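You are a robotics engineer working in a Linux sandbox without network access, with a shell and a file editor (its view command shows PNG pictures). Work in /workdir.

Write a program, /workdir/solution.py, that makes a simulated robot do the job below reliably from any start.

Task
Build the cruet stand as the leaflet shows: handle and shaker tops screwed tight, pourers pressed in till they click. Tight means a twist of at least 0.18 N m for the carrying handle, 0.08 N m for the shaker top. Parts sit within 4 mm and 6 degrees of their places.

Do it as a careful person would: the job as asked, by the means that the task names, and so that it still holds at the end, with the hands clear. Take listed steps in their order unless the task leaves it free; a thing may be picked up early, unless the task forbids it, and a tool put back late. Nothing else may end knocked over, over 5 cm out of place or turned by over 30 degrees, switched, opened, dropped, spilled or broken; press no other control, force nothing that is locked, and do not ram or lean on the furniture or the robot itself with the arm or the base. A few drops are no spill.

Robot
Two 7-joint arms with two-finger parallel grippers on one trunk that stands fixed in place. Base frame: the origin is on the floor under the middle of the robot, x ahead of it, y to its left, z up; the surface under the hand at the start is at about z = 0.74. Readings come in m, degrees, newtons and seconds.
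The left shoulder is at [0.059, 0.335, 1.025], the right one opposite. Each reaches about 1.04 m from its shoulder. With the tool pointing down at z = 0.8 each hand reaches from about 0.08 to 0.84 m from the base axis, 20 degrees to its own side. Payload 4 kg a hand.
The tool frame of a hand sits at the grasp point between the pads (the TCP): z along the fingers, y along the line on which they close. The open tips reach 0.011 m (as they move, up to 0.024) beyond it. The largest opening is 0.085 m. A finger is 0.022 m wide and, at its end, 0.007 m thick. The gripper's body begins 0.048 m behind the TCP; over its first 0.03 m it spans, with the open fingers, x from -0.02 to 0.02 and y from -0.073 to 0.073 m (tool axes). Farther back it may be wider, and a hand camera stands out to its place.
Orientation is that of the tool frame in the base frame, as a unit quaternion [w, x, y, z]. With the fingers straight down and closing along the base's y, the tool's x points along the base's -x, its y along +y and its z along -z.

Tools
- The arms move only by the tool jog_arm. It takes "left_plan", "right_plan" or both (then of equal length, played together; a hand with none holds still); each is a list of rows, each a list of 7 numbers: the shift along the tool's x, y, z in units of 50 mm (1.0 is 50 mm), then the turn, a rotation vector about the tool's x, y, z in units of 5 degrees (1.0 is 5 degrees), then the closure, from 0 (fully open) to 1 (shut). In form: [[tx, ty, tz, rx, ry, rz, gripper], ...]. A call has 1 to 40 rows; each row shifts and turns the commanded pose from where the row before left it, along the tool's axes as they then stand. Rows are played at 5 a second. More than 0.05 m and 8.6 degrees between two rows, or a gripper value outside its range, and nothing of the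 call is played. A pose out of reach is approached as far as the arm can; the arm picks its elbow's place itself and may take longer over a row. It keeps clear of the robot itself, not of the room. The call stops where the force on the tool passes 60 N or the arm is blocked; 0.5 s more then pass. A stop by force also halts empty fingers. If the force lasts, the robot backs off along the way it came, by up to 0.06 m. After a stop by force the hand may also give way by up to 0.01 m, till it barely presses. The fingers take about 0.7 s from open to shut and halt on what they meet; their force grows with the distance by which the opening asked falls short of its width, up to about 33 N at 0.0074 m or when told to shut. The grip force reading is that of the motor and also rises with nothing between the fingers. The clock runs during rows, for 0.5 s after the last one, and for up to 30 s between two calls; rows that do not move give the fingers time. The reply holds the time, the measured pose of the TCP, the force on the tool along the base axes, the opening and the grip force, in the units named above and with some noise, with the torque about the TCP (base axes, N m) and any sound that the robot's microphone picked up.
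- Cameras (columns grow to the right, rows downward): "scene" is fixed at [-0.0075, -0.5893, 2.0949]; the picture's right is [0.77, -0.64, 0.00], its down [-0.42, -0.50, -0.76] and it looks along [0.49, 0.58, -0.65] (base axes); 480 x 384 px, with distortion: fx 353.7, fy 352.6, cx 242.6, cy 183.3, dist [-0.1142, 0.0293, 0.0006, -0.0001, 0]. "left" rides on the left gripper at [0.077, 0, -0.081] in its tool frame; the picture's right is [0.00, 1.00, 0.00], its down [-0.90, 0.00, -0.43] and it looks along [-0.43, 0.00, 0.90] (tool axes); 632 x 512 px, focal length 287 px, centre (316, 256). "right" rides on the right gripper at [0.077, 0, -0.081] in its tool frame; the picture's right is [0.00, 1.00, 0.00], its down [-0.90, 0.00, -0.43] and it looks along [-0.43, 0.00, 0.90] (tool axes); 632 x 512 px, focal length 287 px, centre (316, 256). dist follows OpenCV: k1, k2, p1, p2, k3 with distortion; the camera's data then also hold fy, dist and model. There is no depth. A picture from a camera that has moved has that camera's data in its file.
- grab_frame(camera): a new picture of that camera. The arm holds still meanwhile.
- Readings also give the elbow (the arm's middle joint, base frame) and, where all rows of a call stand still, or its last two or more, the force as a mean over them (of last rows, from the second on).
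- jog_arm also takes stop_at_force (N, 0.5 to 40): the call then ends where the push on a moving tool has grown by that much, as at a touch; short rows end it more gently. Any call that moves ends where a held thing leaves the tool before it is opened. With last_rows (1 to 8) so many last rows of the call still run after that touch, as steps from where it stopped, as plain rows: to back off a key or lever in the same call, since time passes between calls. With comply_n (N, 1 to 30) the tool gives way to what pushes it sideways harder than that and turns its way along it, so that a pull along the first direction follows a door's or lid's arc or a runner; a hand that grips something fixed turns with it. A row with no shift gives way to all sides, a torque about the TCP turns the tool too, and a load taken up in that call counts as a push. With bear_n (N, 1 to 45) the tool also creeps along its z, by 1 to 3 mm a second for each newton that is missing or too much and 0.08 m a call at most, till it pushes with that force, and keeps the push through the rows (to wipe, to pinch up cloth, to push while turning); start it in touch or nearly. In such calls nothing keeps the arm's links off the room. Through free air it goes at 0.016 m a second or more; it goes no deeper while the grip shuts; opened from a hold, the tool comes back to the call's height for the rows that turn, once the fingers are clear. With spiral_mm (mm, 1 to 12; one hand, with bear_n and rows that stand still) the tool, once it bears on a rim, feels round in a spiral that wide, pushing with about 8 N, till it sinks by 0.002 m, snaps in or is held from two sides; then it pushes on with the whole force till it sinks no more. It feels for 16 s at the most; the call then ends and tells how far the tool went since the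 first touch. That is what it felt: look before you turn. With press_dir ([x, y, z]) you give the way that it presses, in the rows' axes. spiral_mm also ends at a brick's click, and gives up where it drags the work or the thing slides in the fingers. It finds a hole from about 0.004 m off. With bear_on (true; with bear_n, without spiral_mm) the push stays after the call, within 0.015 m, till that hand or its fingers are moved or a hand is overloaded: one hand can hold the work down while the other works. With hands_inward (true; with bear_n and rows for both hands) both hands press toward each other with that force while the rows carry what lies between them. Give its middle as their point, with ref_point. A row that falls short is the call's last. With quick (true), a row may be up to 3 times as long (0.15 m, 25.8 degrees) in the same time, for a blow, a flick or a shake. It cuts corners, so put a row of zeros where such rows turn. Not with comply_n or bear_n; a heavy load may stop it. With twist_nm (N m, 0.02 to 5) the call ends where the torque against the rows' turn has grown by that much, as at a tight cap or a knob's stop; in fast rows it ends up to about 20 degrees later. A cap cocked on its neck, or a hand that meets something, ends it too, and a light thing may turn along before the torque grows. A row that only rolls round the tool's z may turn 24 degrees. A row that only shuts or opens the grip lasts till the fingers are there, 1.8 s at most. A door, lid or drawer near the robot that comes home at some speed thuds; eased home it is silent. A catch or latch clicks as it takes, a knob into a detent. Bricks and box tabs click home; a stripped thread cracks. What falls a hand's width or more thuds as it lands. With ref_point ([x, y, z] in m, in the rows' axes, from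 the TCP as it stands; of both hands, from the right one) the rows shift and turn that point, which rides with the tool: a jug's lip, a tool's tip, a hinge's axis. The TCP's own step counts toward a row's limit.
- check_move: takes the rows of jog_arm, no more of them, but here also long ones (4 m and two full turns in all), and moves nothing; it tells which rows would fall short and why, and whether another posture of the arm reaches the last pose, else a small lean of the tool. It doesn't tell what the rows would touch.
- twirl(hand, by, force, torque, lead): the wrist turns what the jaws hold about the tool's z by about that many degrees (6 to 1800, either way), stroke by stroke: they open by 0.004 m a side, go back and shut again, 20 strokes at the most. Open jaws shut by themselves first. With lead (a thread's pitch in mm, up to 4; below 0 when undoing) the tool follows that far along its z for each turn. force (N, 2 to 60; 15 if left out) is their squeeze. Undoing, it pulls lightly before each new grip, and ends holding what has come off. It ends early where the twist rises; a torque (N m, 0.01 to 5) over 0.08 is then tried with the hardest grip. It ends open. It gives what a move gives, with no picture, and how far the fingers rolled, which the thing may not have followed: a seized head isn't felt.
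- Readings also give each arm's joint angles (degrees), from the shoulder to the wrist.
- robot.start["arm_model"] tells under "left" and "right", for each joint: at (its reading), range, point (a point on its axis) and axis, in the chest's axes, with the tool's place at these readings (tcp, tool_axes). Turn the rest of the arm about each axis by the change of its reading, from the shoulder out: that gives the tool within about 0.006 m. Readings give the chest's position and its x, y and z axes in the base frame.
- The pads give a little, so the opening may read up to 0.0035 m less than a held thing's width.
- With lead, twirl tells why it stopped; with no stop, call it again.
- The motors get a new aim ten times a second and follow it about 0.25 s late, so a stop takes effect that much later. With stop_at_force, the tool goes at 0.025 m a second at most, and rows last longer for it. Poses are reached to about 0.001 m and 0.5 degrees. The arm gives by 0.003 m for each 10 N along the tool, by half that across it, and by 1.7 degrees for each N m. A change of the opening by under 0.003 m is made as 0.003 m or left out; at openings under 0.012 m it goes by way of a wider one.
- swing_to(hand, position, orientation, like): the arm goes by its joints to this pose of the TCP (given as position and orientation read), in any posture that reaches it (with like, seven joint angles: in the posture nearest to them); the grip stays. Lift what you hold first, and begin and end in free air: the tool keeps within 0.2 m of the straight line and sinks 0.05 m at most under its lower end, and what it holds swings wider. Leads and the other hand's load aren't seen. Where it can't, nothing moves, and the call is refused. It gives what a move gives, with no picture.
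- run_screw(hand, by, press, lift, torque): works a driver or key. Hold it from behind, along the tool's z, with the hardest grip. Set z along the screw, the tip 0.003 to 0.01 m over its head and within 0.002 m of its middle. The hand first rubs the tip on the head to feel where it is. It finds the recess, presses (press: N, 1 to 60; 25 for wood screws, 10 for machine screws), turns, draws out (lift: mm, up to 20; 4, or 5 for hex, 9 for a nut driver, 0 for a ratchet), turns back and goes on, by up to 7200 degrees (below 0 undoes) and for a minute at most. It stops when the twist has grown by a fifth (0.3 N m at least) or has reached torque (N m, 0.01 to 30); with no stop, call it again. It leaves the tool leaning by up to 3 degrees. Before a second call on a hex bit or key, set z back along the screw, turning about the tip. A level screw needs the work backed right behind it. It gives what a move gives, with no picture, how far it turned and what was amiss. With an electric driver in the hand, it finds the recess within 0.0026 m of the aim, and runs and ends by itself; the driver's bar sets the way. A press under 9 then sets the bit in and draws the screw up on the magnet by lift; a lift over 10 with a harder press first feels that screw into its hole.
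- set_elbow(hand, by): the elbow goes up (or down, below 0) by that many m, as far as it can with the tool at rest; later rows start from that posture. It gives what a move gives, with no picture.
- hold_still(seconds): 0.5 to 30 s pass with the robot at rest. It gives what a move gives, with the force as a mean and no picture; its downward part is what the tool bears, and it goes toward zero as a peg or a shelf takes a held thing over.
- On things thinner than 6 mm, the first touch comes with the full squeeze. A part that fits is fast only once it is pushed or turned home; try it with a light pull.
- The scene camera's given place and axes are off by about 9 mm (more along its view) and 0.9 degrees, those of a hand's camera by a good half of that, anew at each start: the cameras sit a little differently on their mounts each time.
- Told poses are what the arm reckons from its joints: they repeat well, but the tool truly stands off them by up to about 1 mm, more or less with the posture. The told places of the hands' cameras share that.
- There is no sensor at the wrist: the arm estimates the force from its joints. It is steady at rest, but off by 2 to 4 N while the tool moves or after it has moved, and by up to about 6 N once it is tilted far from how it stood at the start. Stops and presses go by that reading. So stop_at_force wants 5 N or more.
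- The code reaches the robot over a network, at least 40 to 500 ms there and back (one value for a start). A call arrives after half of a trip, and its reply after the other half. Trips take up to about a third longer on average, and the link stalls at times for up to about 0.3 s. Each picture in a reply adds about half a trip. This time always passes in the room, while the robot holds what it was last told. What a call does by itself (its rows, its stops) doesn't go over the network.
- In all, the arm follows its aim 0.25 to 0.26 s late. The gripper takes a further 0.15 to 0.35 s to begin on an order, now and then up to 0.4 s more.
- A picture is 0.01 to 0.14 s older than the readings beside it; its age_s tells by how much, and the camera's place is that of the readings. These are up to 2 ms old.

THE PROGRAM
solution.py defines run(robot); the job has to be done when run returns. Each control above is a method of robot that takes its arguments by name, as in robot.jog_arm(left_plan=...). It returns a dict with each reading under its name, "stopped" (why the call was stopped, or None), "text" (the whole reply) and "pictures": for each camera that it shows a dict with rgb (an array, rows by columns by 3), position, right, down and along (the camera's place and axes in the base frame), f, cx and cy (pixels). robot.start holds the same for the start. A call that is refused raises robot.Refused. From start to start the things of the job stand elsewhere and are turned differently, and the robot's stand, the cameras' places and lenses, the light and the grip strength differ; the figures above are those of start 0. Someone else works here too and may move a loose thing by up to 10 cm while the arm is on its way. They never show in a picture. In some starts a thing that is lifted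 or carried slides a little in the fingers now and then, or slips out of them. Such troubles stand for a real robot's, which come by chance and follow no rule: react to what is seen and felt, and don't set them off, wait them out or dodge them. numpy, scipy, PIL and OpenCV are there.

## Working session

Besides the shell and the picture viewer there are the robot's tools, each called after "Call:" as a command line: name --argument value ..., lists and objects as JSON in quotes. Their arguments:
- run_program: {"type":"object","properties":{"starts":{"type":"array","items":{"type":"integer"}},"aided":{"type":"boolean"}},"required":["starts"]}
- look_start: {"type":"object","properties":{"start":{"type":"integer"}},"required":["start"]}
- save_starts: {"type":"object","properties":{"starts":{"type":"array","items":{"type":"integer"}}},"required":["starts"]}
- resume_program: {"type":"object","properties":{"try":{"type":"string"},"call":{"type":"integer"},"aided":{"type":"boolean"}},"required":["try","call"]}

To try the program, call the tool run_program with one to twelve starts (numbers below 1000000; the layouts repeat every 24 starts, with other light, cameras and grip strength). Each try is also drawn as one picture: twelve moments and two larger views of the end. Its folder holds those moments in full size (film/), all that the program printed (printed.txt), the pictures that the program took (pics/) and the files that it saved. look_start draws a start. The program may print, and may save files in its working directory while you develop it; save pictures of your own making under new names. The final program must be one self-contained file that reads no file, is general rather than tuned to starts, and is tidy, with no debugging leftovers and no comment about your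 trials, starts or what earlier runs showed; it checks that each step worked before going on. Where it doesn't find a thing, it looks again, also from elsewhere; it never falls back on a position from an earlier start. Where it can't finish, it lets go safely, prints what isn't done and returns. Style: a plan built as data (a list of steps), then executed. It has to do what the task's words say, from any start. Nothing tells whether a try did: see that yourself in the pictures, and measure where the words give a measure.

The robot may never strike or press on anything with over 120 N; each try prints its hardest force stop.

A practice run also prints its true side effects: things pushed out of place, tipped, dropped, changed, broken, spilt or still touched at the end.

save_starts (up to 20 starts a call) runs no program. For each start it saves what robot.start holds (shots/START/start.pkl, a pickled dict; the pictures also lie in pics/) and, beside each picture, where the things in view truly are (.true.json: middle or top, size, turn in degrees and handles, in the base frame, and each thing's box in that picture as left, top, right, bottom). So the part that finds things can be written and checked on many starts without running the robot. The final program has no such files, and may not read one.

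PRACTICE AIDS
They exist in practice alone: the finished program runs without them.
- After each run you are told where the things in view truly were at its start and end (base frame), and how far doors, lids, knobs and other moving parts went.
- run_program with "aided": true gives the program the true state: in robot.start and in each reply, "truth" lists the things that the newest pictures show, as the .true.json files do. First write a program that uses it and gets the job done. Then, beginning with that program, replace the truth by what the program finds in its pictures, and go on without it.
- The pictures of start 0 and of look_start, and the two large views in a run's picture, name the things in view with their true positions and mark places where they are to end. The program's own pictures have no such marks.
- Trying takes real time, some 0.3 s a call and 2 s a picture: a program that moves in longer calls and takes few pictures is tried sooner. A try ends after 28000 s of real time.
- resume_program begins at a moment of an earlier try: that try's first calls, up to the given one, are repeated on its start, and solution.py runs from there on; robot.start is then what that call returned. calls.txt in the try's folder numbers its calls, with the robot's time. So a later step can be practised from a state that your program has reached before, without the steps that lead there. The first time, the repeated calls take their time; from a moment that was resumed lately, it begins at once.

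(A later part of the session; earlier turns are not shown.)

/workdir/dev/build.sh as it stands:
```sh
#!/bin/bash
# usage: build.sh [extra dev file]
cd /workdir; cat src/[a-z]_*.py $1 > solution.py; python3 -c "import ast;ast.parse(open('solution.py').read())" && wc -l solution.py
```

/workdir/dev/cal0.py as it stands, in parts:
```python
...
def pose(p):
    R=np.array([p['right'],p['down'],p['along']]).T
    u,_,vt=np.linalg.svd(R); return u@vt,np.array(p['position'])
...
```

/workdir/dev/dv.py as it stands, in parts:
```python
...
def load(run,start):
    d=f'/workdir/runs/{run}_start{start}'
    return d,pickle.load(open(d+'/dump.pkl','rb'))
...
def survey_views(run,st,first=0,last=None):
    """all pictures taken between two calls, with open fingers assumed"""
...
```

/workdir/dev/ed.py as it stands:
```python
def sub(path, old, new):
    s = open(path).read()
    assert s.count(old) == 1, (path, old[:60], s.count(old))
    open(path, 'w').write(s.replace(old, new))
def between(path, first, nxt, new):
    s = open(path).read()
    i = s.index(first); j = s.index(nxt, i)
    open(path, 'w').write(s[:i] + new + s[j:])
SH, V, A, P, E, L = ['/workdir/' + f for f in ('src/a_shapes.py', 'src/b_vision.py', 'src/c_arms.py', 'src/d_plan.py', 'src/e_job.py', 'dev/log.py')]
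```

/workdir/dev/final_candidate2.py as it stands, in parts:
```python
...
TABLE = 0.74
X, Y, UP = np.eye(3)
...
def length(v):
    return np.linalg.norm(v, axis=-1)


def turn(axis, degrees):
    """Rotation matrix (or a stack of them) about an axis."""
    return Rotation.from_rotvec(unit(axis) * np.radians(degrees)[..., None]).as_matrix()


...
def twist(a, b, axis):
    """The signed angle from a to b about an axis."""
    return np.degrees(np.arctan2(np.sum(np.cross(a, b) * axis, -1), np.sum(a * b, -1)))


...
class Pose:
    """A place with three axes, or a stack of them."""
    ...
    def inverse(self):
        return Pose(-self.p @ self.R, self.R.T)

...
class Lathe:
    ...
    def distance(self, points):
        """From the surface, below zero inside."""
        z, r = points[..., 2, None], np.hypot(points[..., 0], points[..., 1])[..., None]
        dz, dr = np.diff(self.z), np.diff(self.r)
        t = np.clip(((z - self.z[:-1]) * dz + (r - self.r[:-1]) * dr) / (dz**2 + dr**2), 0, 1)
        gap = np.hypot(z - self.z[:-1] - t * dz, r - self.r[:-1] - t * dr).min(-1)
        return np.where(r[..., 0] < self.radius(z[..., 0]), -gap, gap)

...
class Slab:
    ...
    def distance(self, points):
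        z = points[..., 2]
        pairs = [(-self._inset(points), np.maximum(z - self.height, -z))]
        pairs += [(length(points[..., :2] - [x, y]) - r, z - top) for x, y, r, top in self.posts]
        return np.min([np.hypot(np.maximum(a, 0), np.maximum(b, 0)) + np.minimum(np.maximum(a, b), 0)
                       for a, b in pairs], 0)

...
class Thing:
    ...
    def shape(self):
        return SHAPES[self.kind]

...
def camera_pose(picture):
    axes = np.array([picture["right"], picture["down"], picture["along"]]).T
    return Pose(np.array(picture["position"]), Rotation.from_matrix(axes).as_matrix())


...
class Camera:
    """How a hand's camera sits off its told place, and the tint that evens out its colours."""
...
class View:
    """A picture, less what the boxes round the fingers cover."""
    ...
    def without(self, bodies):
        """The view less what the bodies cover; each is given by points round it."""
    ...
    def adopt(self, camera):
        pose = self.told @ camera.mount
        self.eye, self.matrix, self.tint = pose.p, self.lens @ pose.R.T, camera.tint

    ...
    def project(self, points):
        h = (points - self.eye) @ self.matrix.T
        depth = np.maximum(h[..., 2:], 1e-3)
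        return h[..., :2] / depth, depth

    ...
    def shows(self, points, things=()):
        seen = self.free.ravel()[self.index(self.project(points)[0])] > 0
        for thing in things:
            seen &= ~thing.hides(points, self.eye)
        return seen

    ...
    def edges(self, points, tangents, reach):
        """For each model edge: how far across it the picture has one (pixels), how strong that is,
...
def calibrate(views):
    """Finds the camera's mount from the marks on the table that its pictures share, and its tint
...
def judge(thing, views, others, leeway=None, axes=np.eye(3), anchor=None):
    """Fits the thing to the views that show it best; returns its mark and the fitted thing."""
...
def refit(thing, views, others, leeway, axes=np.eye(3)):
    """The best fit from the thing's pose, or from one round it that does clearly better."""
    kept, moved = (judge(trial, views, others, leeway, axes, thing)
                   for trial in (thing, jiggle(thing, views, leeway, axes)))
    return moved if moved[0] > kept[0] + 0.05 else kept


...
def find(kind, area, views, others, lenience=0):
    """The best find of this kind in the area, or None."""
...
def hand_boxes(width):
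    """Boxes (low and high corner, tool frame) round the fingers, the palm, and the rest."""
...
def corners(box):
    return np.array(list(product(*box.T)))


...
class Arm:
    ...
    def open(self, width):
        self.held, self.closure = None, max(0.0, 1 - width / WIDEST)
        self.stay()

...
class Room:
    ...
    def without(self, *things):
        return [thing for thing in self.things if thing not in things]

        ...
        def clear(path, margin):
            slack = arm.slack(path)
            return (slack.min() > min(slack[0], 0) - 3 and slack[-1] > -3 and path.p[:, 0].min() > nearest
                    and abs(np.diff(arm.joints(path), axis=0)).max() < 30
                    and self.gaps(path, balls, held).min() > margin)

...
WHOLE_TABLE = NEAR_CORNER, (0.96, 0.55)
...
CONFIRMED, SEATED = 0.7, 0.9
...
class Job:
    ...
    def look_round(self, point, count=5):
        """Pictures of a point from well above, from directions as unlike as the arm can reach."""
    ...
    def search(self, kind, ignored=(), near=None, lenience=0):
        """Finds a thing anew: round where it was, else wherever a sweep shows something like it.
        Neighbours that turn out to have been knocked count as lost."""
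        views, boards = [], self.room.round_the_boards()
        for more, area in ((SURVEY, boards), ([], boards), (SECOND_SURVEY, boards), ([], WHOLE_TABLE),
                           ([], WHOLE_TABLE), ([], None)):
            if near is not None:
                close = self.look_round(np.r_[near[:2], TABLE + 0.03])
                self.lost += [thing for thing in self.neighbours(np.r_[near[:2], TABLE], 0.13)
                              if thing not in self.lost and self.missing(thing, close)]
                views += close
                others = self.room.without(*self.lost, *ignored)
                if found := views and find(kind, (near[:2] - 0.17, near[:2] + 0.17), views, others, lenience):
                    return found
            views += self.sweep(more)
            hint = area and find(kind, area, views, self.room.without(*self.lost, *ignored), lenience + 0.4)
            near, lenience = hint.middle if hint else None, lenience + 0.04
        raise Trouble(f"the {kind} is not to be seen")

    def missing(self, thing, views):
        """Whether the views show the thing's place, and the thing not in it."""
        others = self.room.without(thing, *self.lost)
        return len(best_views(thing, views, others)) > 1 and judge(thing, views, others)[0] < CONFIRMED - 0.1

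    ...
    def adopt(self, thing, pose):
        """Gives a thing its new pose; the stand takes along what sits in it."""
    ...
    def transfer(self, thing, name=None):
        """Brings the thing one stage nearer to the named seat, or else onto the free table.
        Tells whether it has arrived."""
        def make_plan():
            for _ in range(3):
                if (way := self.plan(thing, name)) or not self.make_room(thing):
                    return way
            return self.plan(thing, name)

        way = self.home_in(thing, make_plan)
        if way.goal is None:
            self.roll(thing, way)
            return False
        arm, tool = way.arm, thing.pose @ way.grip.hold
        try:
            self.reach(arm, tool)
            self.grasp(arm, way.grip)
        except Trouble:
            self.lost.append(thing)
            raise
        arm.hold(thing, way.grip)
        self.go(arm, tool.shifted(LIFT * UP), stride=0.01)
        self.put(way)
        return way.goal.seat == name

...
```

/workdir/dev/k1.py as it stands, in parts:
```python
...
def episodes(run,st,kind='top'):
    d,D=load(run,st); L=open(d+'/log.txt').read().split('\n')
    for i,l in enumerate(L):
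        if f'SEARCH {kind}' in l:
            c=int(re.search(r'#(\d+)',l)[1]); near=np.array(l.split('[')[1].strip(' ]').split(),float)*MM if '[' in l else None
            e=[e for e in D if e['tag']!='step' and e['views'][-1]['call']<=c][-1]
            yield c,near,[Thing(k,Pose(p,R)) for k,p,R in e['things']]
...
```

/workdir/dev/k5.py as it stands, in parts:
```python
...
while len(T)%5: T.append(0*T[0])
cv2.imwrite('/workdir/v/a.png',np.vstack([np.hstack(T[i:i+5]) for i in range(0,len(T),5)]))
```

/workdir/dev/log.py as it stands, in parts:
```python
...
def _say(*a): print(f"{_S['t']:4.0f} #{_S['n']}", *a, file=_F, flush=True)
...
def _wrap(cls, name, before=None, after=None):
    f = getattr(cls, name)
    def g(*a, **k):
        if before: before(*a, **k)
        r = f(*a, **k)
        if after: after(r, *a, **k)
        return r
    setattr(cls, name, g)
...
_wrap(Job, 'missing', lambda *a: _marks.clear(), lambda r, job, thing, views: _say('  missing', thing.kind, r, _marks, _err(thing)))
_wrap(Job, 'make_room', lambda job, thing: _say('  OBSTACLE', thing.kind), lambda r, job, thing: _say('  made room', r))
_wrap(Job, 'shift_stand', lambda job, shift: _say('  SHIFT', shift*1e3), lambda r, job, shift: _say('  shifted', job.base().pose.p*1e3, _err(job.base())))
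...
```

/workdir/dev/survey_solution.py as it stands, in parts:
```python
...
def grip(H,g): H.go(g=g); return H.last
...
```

```bash
cd /workdir && cat > dev/k6.py <<'E'
from dv import *
d='/workdir/runs/037_start397'
calls=[int(l.split()[0]) for l in open(d+'/calls.txt') if 'grab_frame' in l]
fs=sorted([f for f in glob.glob(d+'/pics/*.png') if '/000_' not in f],key=lambda f:int(f.split('/')[-1].split('_')[0])); T=[]
def view(f):
    j=json.load(open(f[:-4]+'.json')); return View(dict(j,rgb=cv2.imread(f)[...,::-1].copy()),Camera(),[])
A=Thing('red board',Pose(np.array([.65,.23,.74]),turn(UP,0.))); B=Thing('red board',Pose(np.array([.643,.21,.74]),turn(UP,4.)))
if __name__=='__main__':
  for f,c in zip(fs,calls):
    v=view(f); pts=np.array([[x,y,.758] for x in (.6,.63,.66,.69) for y in (.123,.126)])
    if not v.shows(pts).all() or length(v.eye-pts[0])>.45: continue
    px=v.project(pts)[0].astype(int); rgb=v.rgb[px[:,1],px[:,0]].astype(float)
    print(c,f.split('_')[-1][0],''.join('R' if r>1.6*g else '.' for r,g,b in rgb),np.round(v.eye,2),end=' | ')
E
cd dev; python3 k6.py
```

```text
6 l ........ [0.4 0.3 1.1] | 9 l ........ [0.6 0.3 1.1] | 11 l ........ [0.5 0.1 1.1] | 14 l ........ [0.6 0.1 1.1] | 20 l ........ [0.6 0.1 1.1] | 22 l ........ [0.6 0.4 1.1] | 33 r .R.RRRRR [ 0.5 -0.1  1.1] | 42 r RRRRRR.. [ 0.6 -0.1  1.1] | 62 r ........ [ 0.3 -0.   0.9] | 85 l ........ [ 0.4 -0.   1.1] | 90 l ........ [0.7 0.2 1. ] | 92 l ........ [0.7 0.2 0.9] | 102 l RR..RRRR [ 0.4 -0.1  1. ] | 104 l RR..RRRR [ 0.4 -0.1  0.9] | 112 l RR..RRRR [ 0.4 -0.1  0.9] | 114 l RR..RRRR [ 0.4 -0.1  1. ] | 120 l ........ [0.6 0.3 1. ] | 122 l ........ [0.7 0.3 0.9] | 161 l RR..RRRR [ 0.4 -0.1  1.1] | 174 l .R..RR.R [ 0.4 -0.1  1.1] | 181 l ........ [ 0.3 -0.1  1.1] | 206 l ........ [ 0.4 -0.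   1.1] | 227 r .RRR.R.R [0.4 0.1 1.1] | 229 r .RRRRR.R [0.4 0.  1. ] | 237 r .R.RRRRR [ 0.4 -0.   1. ] | 239 r .R.R.R.R [0.5 0.  1.1] | 277 l ........ [0.7 0.2 1. ] | 279 l ........ [0.6 0.2 0.9] | 292 l RRRRRRRR [0.7 0.2 1. ] | 294 l RRRRRRRR [0.6 0.2 0.9] | 298 l RRRRRRRR [0.5 0.2 1. ] | 301 l RRRRRRRR [0.8 0.3 1. ] | 304 l RRRRRRRR [0.8 0.1 1. ] | 307 l RRRRRRRR [ 0.5 -0.1  1. ] | 310 l RRRRRRRR [0.6 0.1 1.1] | 314 l RRRRRRRR [0.6 0.2 1. ] | 317 l RRRRRRRR [0.7 0.3 1. ] | 320 l RRRRRRRR [ 0.6 -0.1  1. ] | 323 l RRRRRRRR [0.7 0.1 1.1] | 326 l RRRRRRRR [0.5 0.1 1. ] | 334 r RRRRRRRR [0.6 0.2 0.9] | 336 r RRRRRRRR [0.6 0.1 0.9] | 411 l RRRRRRRR [0.7 0.2 0.9] | 413 l RRRRRRRR [0.7 0.1 0.9] | 423 l RRRRRRRR [0.5 0.3 1. ] | 426 l RRRRRRRR [0.7 0.3 1. ] | 428 l RRRRRRRR [ 0.5 -0.1  1. ] | 431 l RRRRRRRR [0.4 0.1 1. ] | 435 l RRRRRRRR [0.6 0.1 1.1] | 440 l RRRRRRRR [0.7 0.2 0.9] | 442 l RRRRRRRR [0.7 0.1 0.9] | 452 l RRRRRRRR [0.5 0.3 1. ] | 455 l RRRRRRRR [0.7 0.3 1. ] | 457 l RRRRRRRR [ 0.5 -0.1  1. ] | 460 l RRRRRRRR [0.4 0.1 1. ] | 464 l RRRRRRRR [0.6 0.1 1.1] | 469 l RRRRRRRR [0.7 0.2 0.9] | 471 l RRRRRRRR [0.7 0.1 0.9] | 481 l RRRRRRRR [0.5 0.3 1. ] | 484 l RRRRRRRR [0.7 0.3 1. ] | 486 l RRRRRRRR [ 0.5 -0.1  1. ] | 489 l RRRRRRRR [0.4 0.1 1. ] | 493 l RRRRRRRR [0.6 0.1 1.1] | 498 l RRRRRRRR [0.7 0.2 0.9] | 500 l RRRRRRRR [0.7 0.1 0.9] | 510 l RRRRRRRR [0.5 0.3 1. ] | 513 l RRRRRRRR [0.7 0.3 1. ] | 515 l RRRRRRRR [ 0.5 -0.1  1. ] | 518 l RRRRRRRR [0.4 0.1 1. ] | 522 l RRRRRRRR [0.6 0.1 1.1] | 527 l RRRRRRRR [0.7 0.2 0.9] | 529 l RRRRRRRR [0.7 0.1 0.9] | 
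```

```bash
cd /workdir && sed -n '270,300p' runs/037_start397/calls.txt | tr '\n' ';'; cat > dev/k7.py <<'E'
from k6 import *
for f,c in zip(fs,calls):
    if c in (277,279,292,294,301,310,334,336):
        v=view(f); im=cv2.imread(f)
        for u in v.project(A.pose@A.shape.edges[:,:3])[0]: cv2.circle(im,tuple(np.clip(u,-99,999).astype(int).tolist()),1,(0,255,0),-1)
        cv2.putText(im,str(c),(8,24),0,.8,(0,255,255),2); T.append(cv2.resize(im,None,fx=.7,fy=.7))
cv2.imwrite('/workdir/v/a.png',np.vstack([np.hstack(T[i:i+4]) for i in (0,4)]))
E
cd dev; python3 k7.py
```

```text
270 592.3 s jog_arm;271 597.5 s swing_to;272 602.6 s swing_to;273 608.2 s swing_to;274 613.5 s swing_to;275 614.9 s jog_arm;276 615.8 s jog_arm;277 615.9 s grab_frame;278 617.1 s jog_arm;279 617.2 s grab_frame;280 618.3 s jog_arm;281 619.1 s jog_arm;282 620.0 s jog_arm;283 623.0 s jog_arm;284 623.8 s jog_arm;285 624.6 s jog_arm;286 625.6 s jog_arm;287 629.3 s jog_arm;288 630.9 s jog_arm;289 631.9 s jog_arm;290 633.4 s jog_arm;291 634.2 s jog_arm;292 634.3 s grab_frame;293 635.4 s jog_arm;294 635.5 s grab_frame;295 637.0 s jog_arm;296 639.2 s swing_to;297 641.4 s swing_to;298 641.5 s grab_frame;299 644.8 s swing_to;300 648.0 s swing_to;
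```

View /workdir/v/a.png

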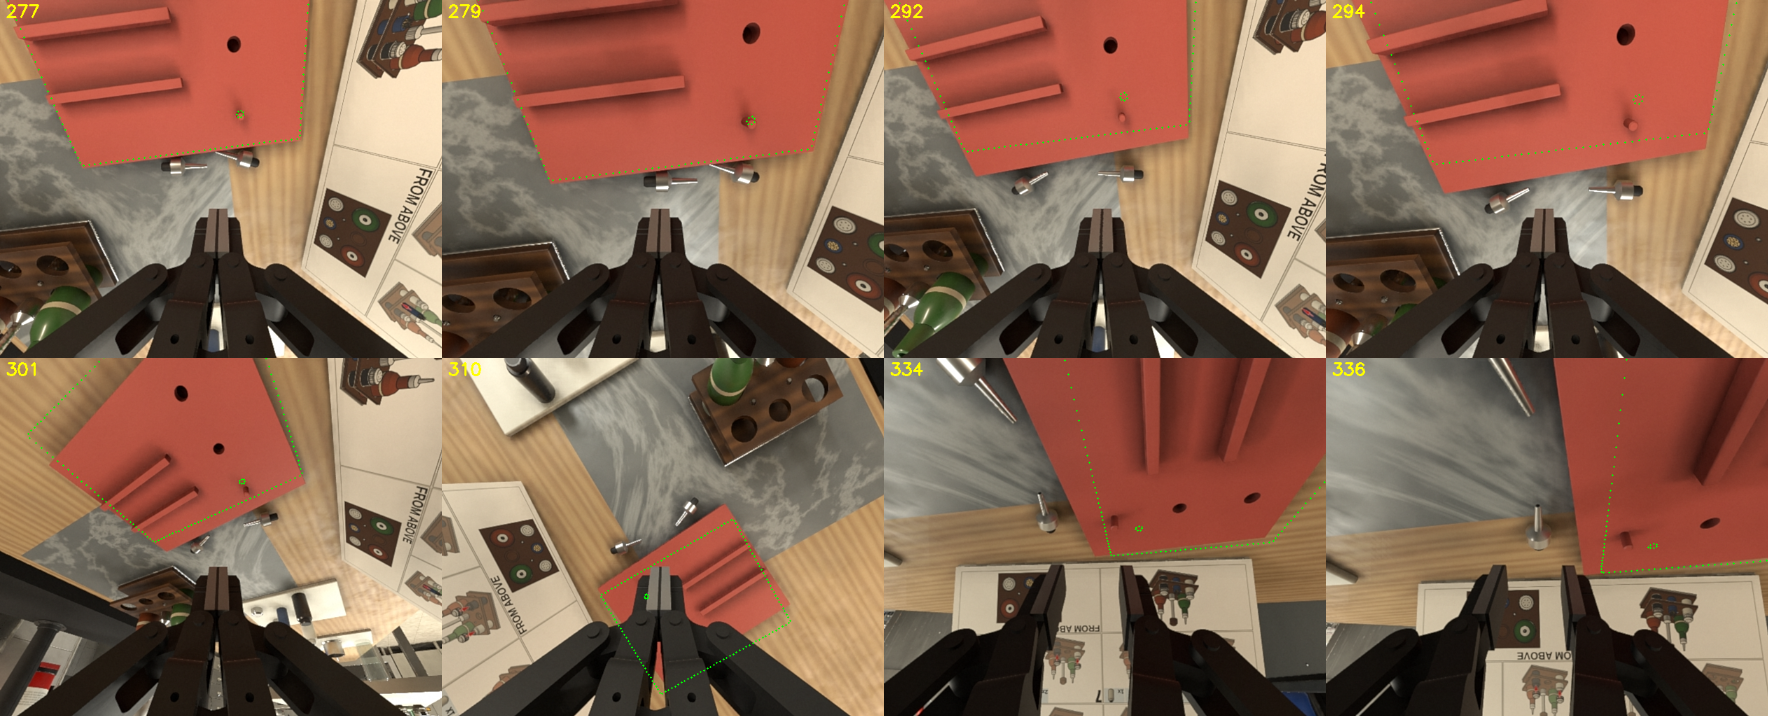

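```bash
cd /workdir/dev && python3 - <<'E'
from ed import *
sub(E,'''                close = self.look_round(np.r_[near[:2], TABLE + 0.03])
''','''                close = self.look_round(np.r_[near[:2], TABLE + 0.03])
                self.follow_boards(near, close)
''')
sub(E,'''    def missing(self, thing, views):''','''    def follow_boards(self, point, views):
        """Takes note of a board beside the point that has been pushed from its place."""
        for board in self.room.things:
            if "board" in board.kind and board.distance(point) < 0.06:
                others = self.room.without(board, *self.lost)
                mark, fit = refit(board, views, others, (20, 20, 0.4, 0.05, 0.05, 5))
                if mark > max(CONFIRMED, judge(board, views, others, (0.3,) * 6)[0] + 0.15):
                    board.pose = fit.pose

    def missing(self, thing, views):''')
sub(E,'''        except Trouble:
            self.lost.append(thing)
            raise
''','''        except Trouble:
            self.lost.append(thing)
            way.grip.cost += 0.5  # Other grips come first if this one keeps failing.
            raise
''')
sub(L,'''_wrap(Job, 'make_room',''','''_wrap(Job, 'follow_boards', lambda *a: _marks.clear(), lambda r, job, p, v: _say('  boards', _marks, [(t.pose.p*1e3).round().tolist() for t in job.room.things if 'board' in t.kind]))
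_wrap(Job, 'make_room',''')
E
cat > k8.py <<'E'
from k6 import *
from k1 import episodes
import re
def test(tag,things,near,views):
    for b in things:
        if 'board' in b.kind and b.distance(near)<.06:
            others=[t for t in things if t is not b]; m,f=refit(b,views,others,(20,20,.4,.05,.05,5)); m0=judge(b,views,others,(.3,)*6)[0]
            print(tag,b.kind,round(float(m0),2),round(float(m),2),((f.pose.p-b.pose.p)*1e3).round(1),round(float(twist(b.pose.R[:,0],f.pose.R[:,0],UP)),1),'ADOPT' if m>max(.7,m0+.15) else '',flush=True)
# 397: calibrate from its own survey
cam=Pose(*load('035',301)[1][1]['views'][0]['tool']).inverse()@Pose(*load('035',301)[1][1]['views'][0]['told']) if 0 else None
i0=[v for e in load('035',301)[1] for v in e['views'] if 'side' in v][0]; cam=Pose(*i0['tool']).inverse()@Pose(*i0['told'])
def vw(f,camera,w):
    j=json.load(open(f[:-4]+'.json')); pic=dict(j,rgb=cv2.imread(f)[...,::-1].copy()); tool=camera_pose(pic)@cam.inverse()
    return View(pic,camera,[tool@corners(b) for b in hand_boxes(w)[:7]])
own=[vw(f,Camera(),.085) for f in fs[:8]]; C=calibrate(own)
for v in own: v.adopt(C)
board=find('red board',WHOLE_TABLE,own,[]); print(board.pose.p*1e3)
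for first,w in ((298,0),(314,0),(423,.03),(452,.03)):
    views=[vw(f,C,w) for f,c in zip(fs,calls) if c>=first][:5]; test(first,[board],np.array([.6,.1,.75]),views)
for run,sts in (('033',list(range(129,139))+[120,123]),('032',[97,98,100,101,102,103,104,115]),('035',[301])):
  for st in sts:
    try: eps=list(episodes(run,st,''))
    except Exception as e: print(run,st,'skip',repr(e)[:40]); continue
    for c,near,things in eps:
        if near is not None and any('board' in b.kind and b.distance(near)<.06 for b in things): test(f'{st}#{c}',things,near,survey_views(run,st,c,c+40)[0][:5])
E
time python3 k8.py
```

```text
[650.8 229.4 739.9]
298 red board 0.42 1.73 [ -6.3 -19.8   0.1] 3.7 ADOPT
314 red board 0.42 1.74 [ -6.  -19.7   0.1] 3.6 ADOPT
423 red board 0.44 1.74 [ -6.3 -19.9   0.1] 3.6 ADOPT
452 red board 0.44 1.73 [ -6.3 -19.8   0.1] 3.6 ADOPT
129#345 red board 1.48 1.5 [ 0.9 -0.  -0.2] -0.1 
130#167 red board 1.54 1.54 [-0.2 -0.4  0. ] -0.1 
136#641 white board 1.8 1.8 [-0.2  0.2  0.1] -0.0 
100#606 white board 1.77 1.79 [-0.5  0.2 -0.3] 0.1 
100#670 white board 1.81 1.82 [-0.5 -0.3 -0.3] -0.0 
101#375 red board 1.55 1.56 [0.3 0.3 0. ] -0.0 
103#395 white board 1.86 1.86 [-0.4  0.3 -0.1] -0.1 
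301#890 white board 1.9 1.89 [-0.7 -0.4 -0.4] -0.1 
real	0m8.656s
user	0m8.712s
sys	0m0.355s
```

```bash
cd /workdir && dev/build.sh && python3 dev/lint.py; cp solution.py dev/final_candidate3.py; rm -rf dev/src_039; cp -r src dev/src_039; md5sum solution.py; diff dev/final_candidate2.py solution.py
```

```text
1892 solution.py
unused local faces eye
0 triple blanks
5dfd8bfb95361e23beec8487154fe6da  solution.py
1356a1357
>                 self.follow_boards(near, close)
1367a1369,1377
>     def follow_boards(self, point, views):
>         """Takes note of a board beside the point that has been pushed from its place."""
>         for board in self.room.things:
>             if "board" in board.kind and board.distance(point) < 0.06:
>                 others = self.room.without(board, *self.lost)
>                 mark, fit = refit(board, views, others, (20, 20, 0.4, 0.05, 0.05, 5))
>                 if mark > max(CONFIRMED, judge(board, views, others, (0.3,) * 6)[0] + 0.15):
>                     board.pose = fit.pose
> 
1565a1576
>             way.grip.cost += 0.5  # Other grips come first if this one keeps failing.
```

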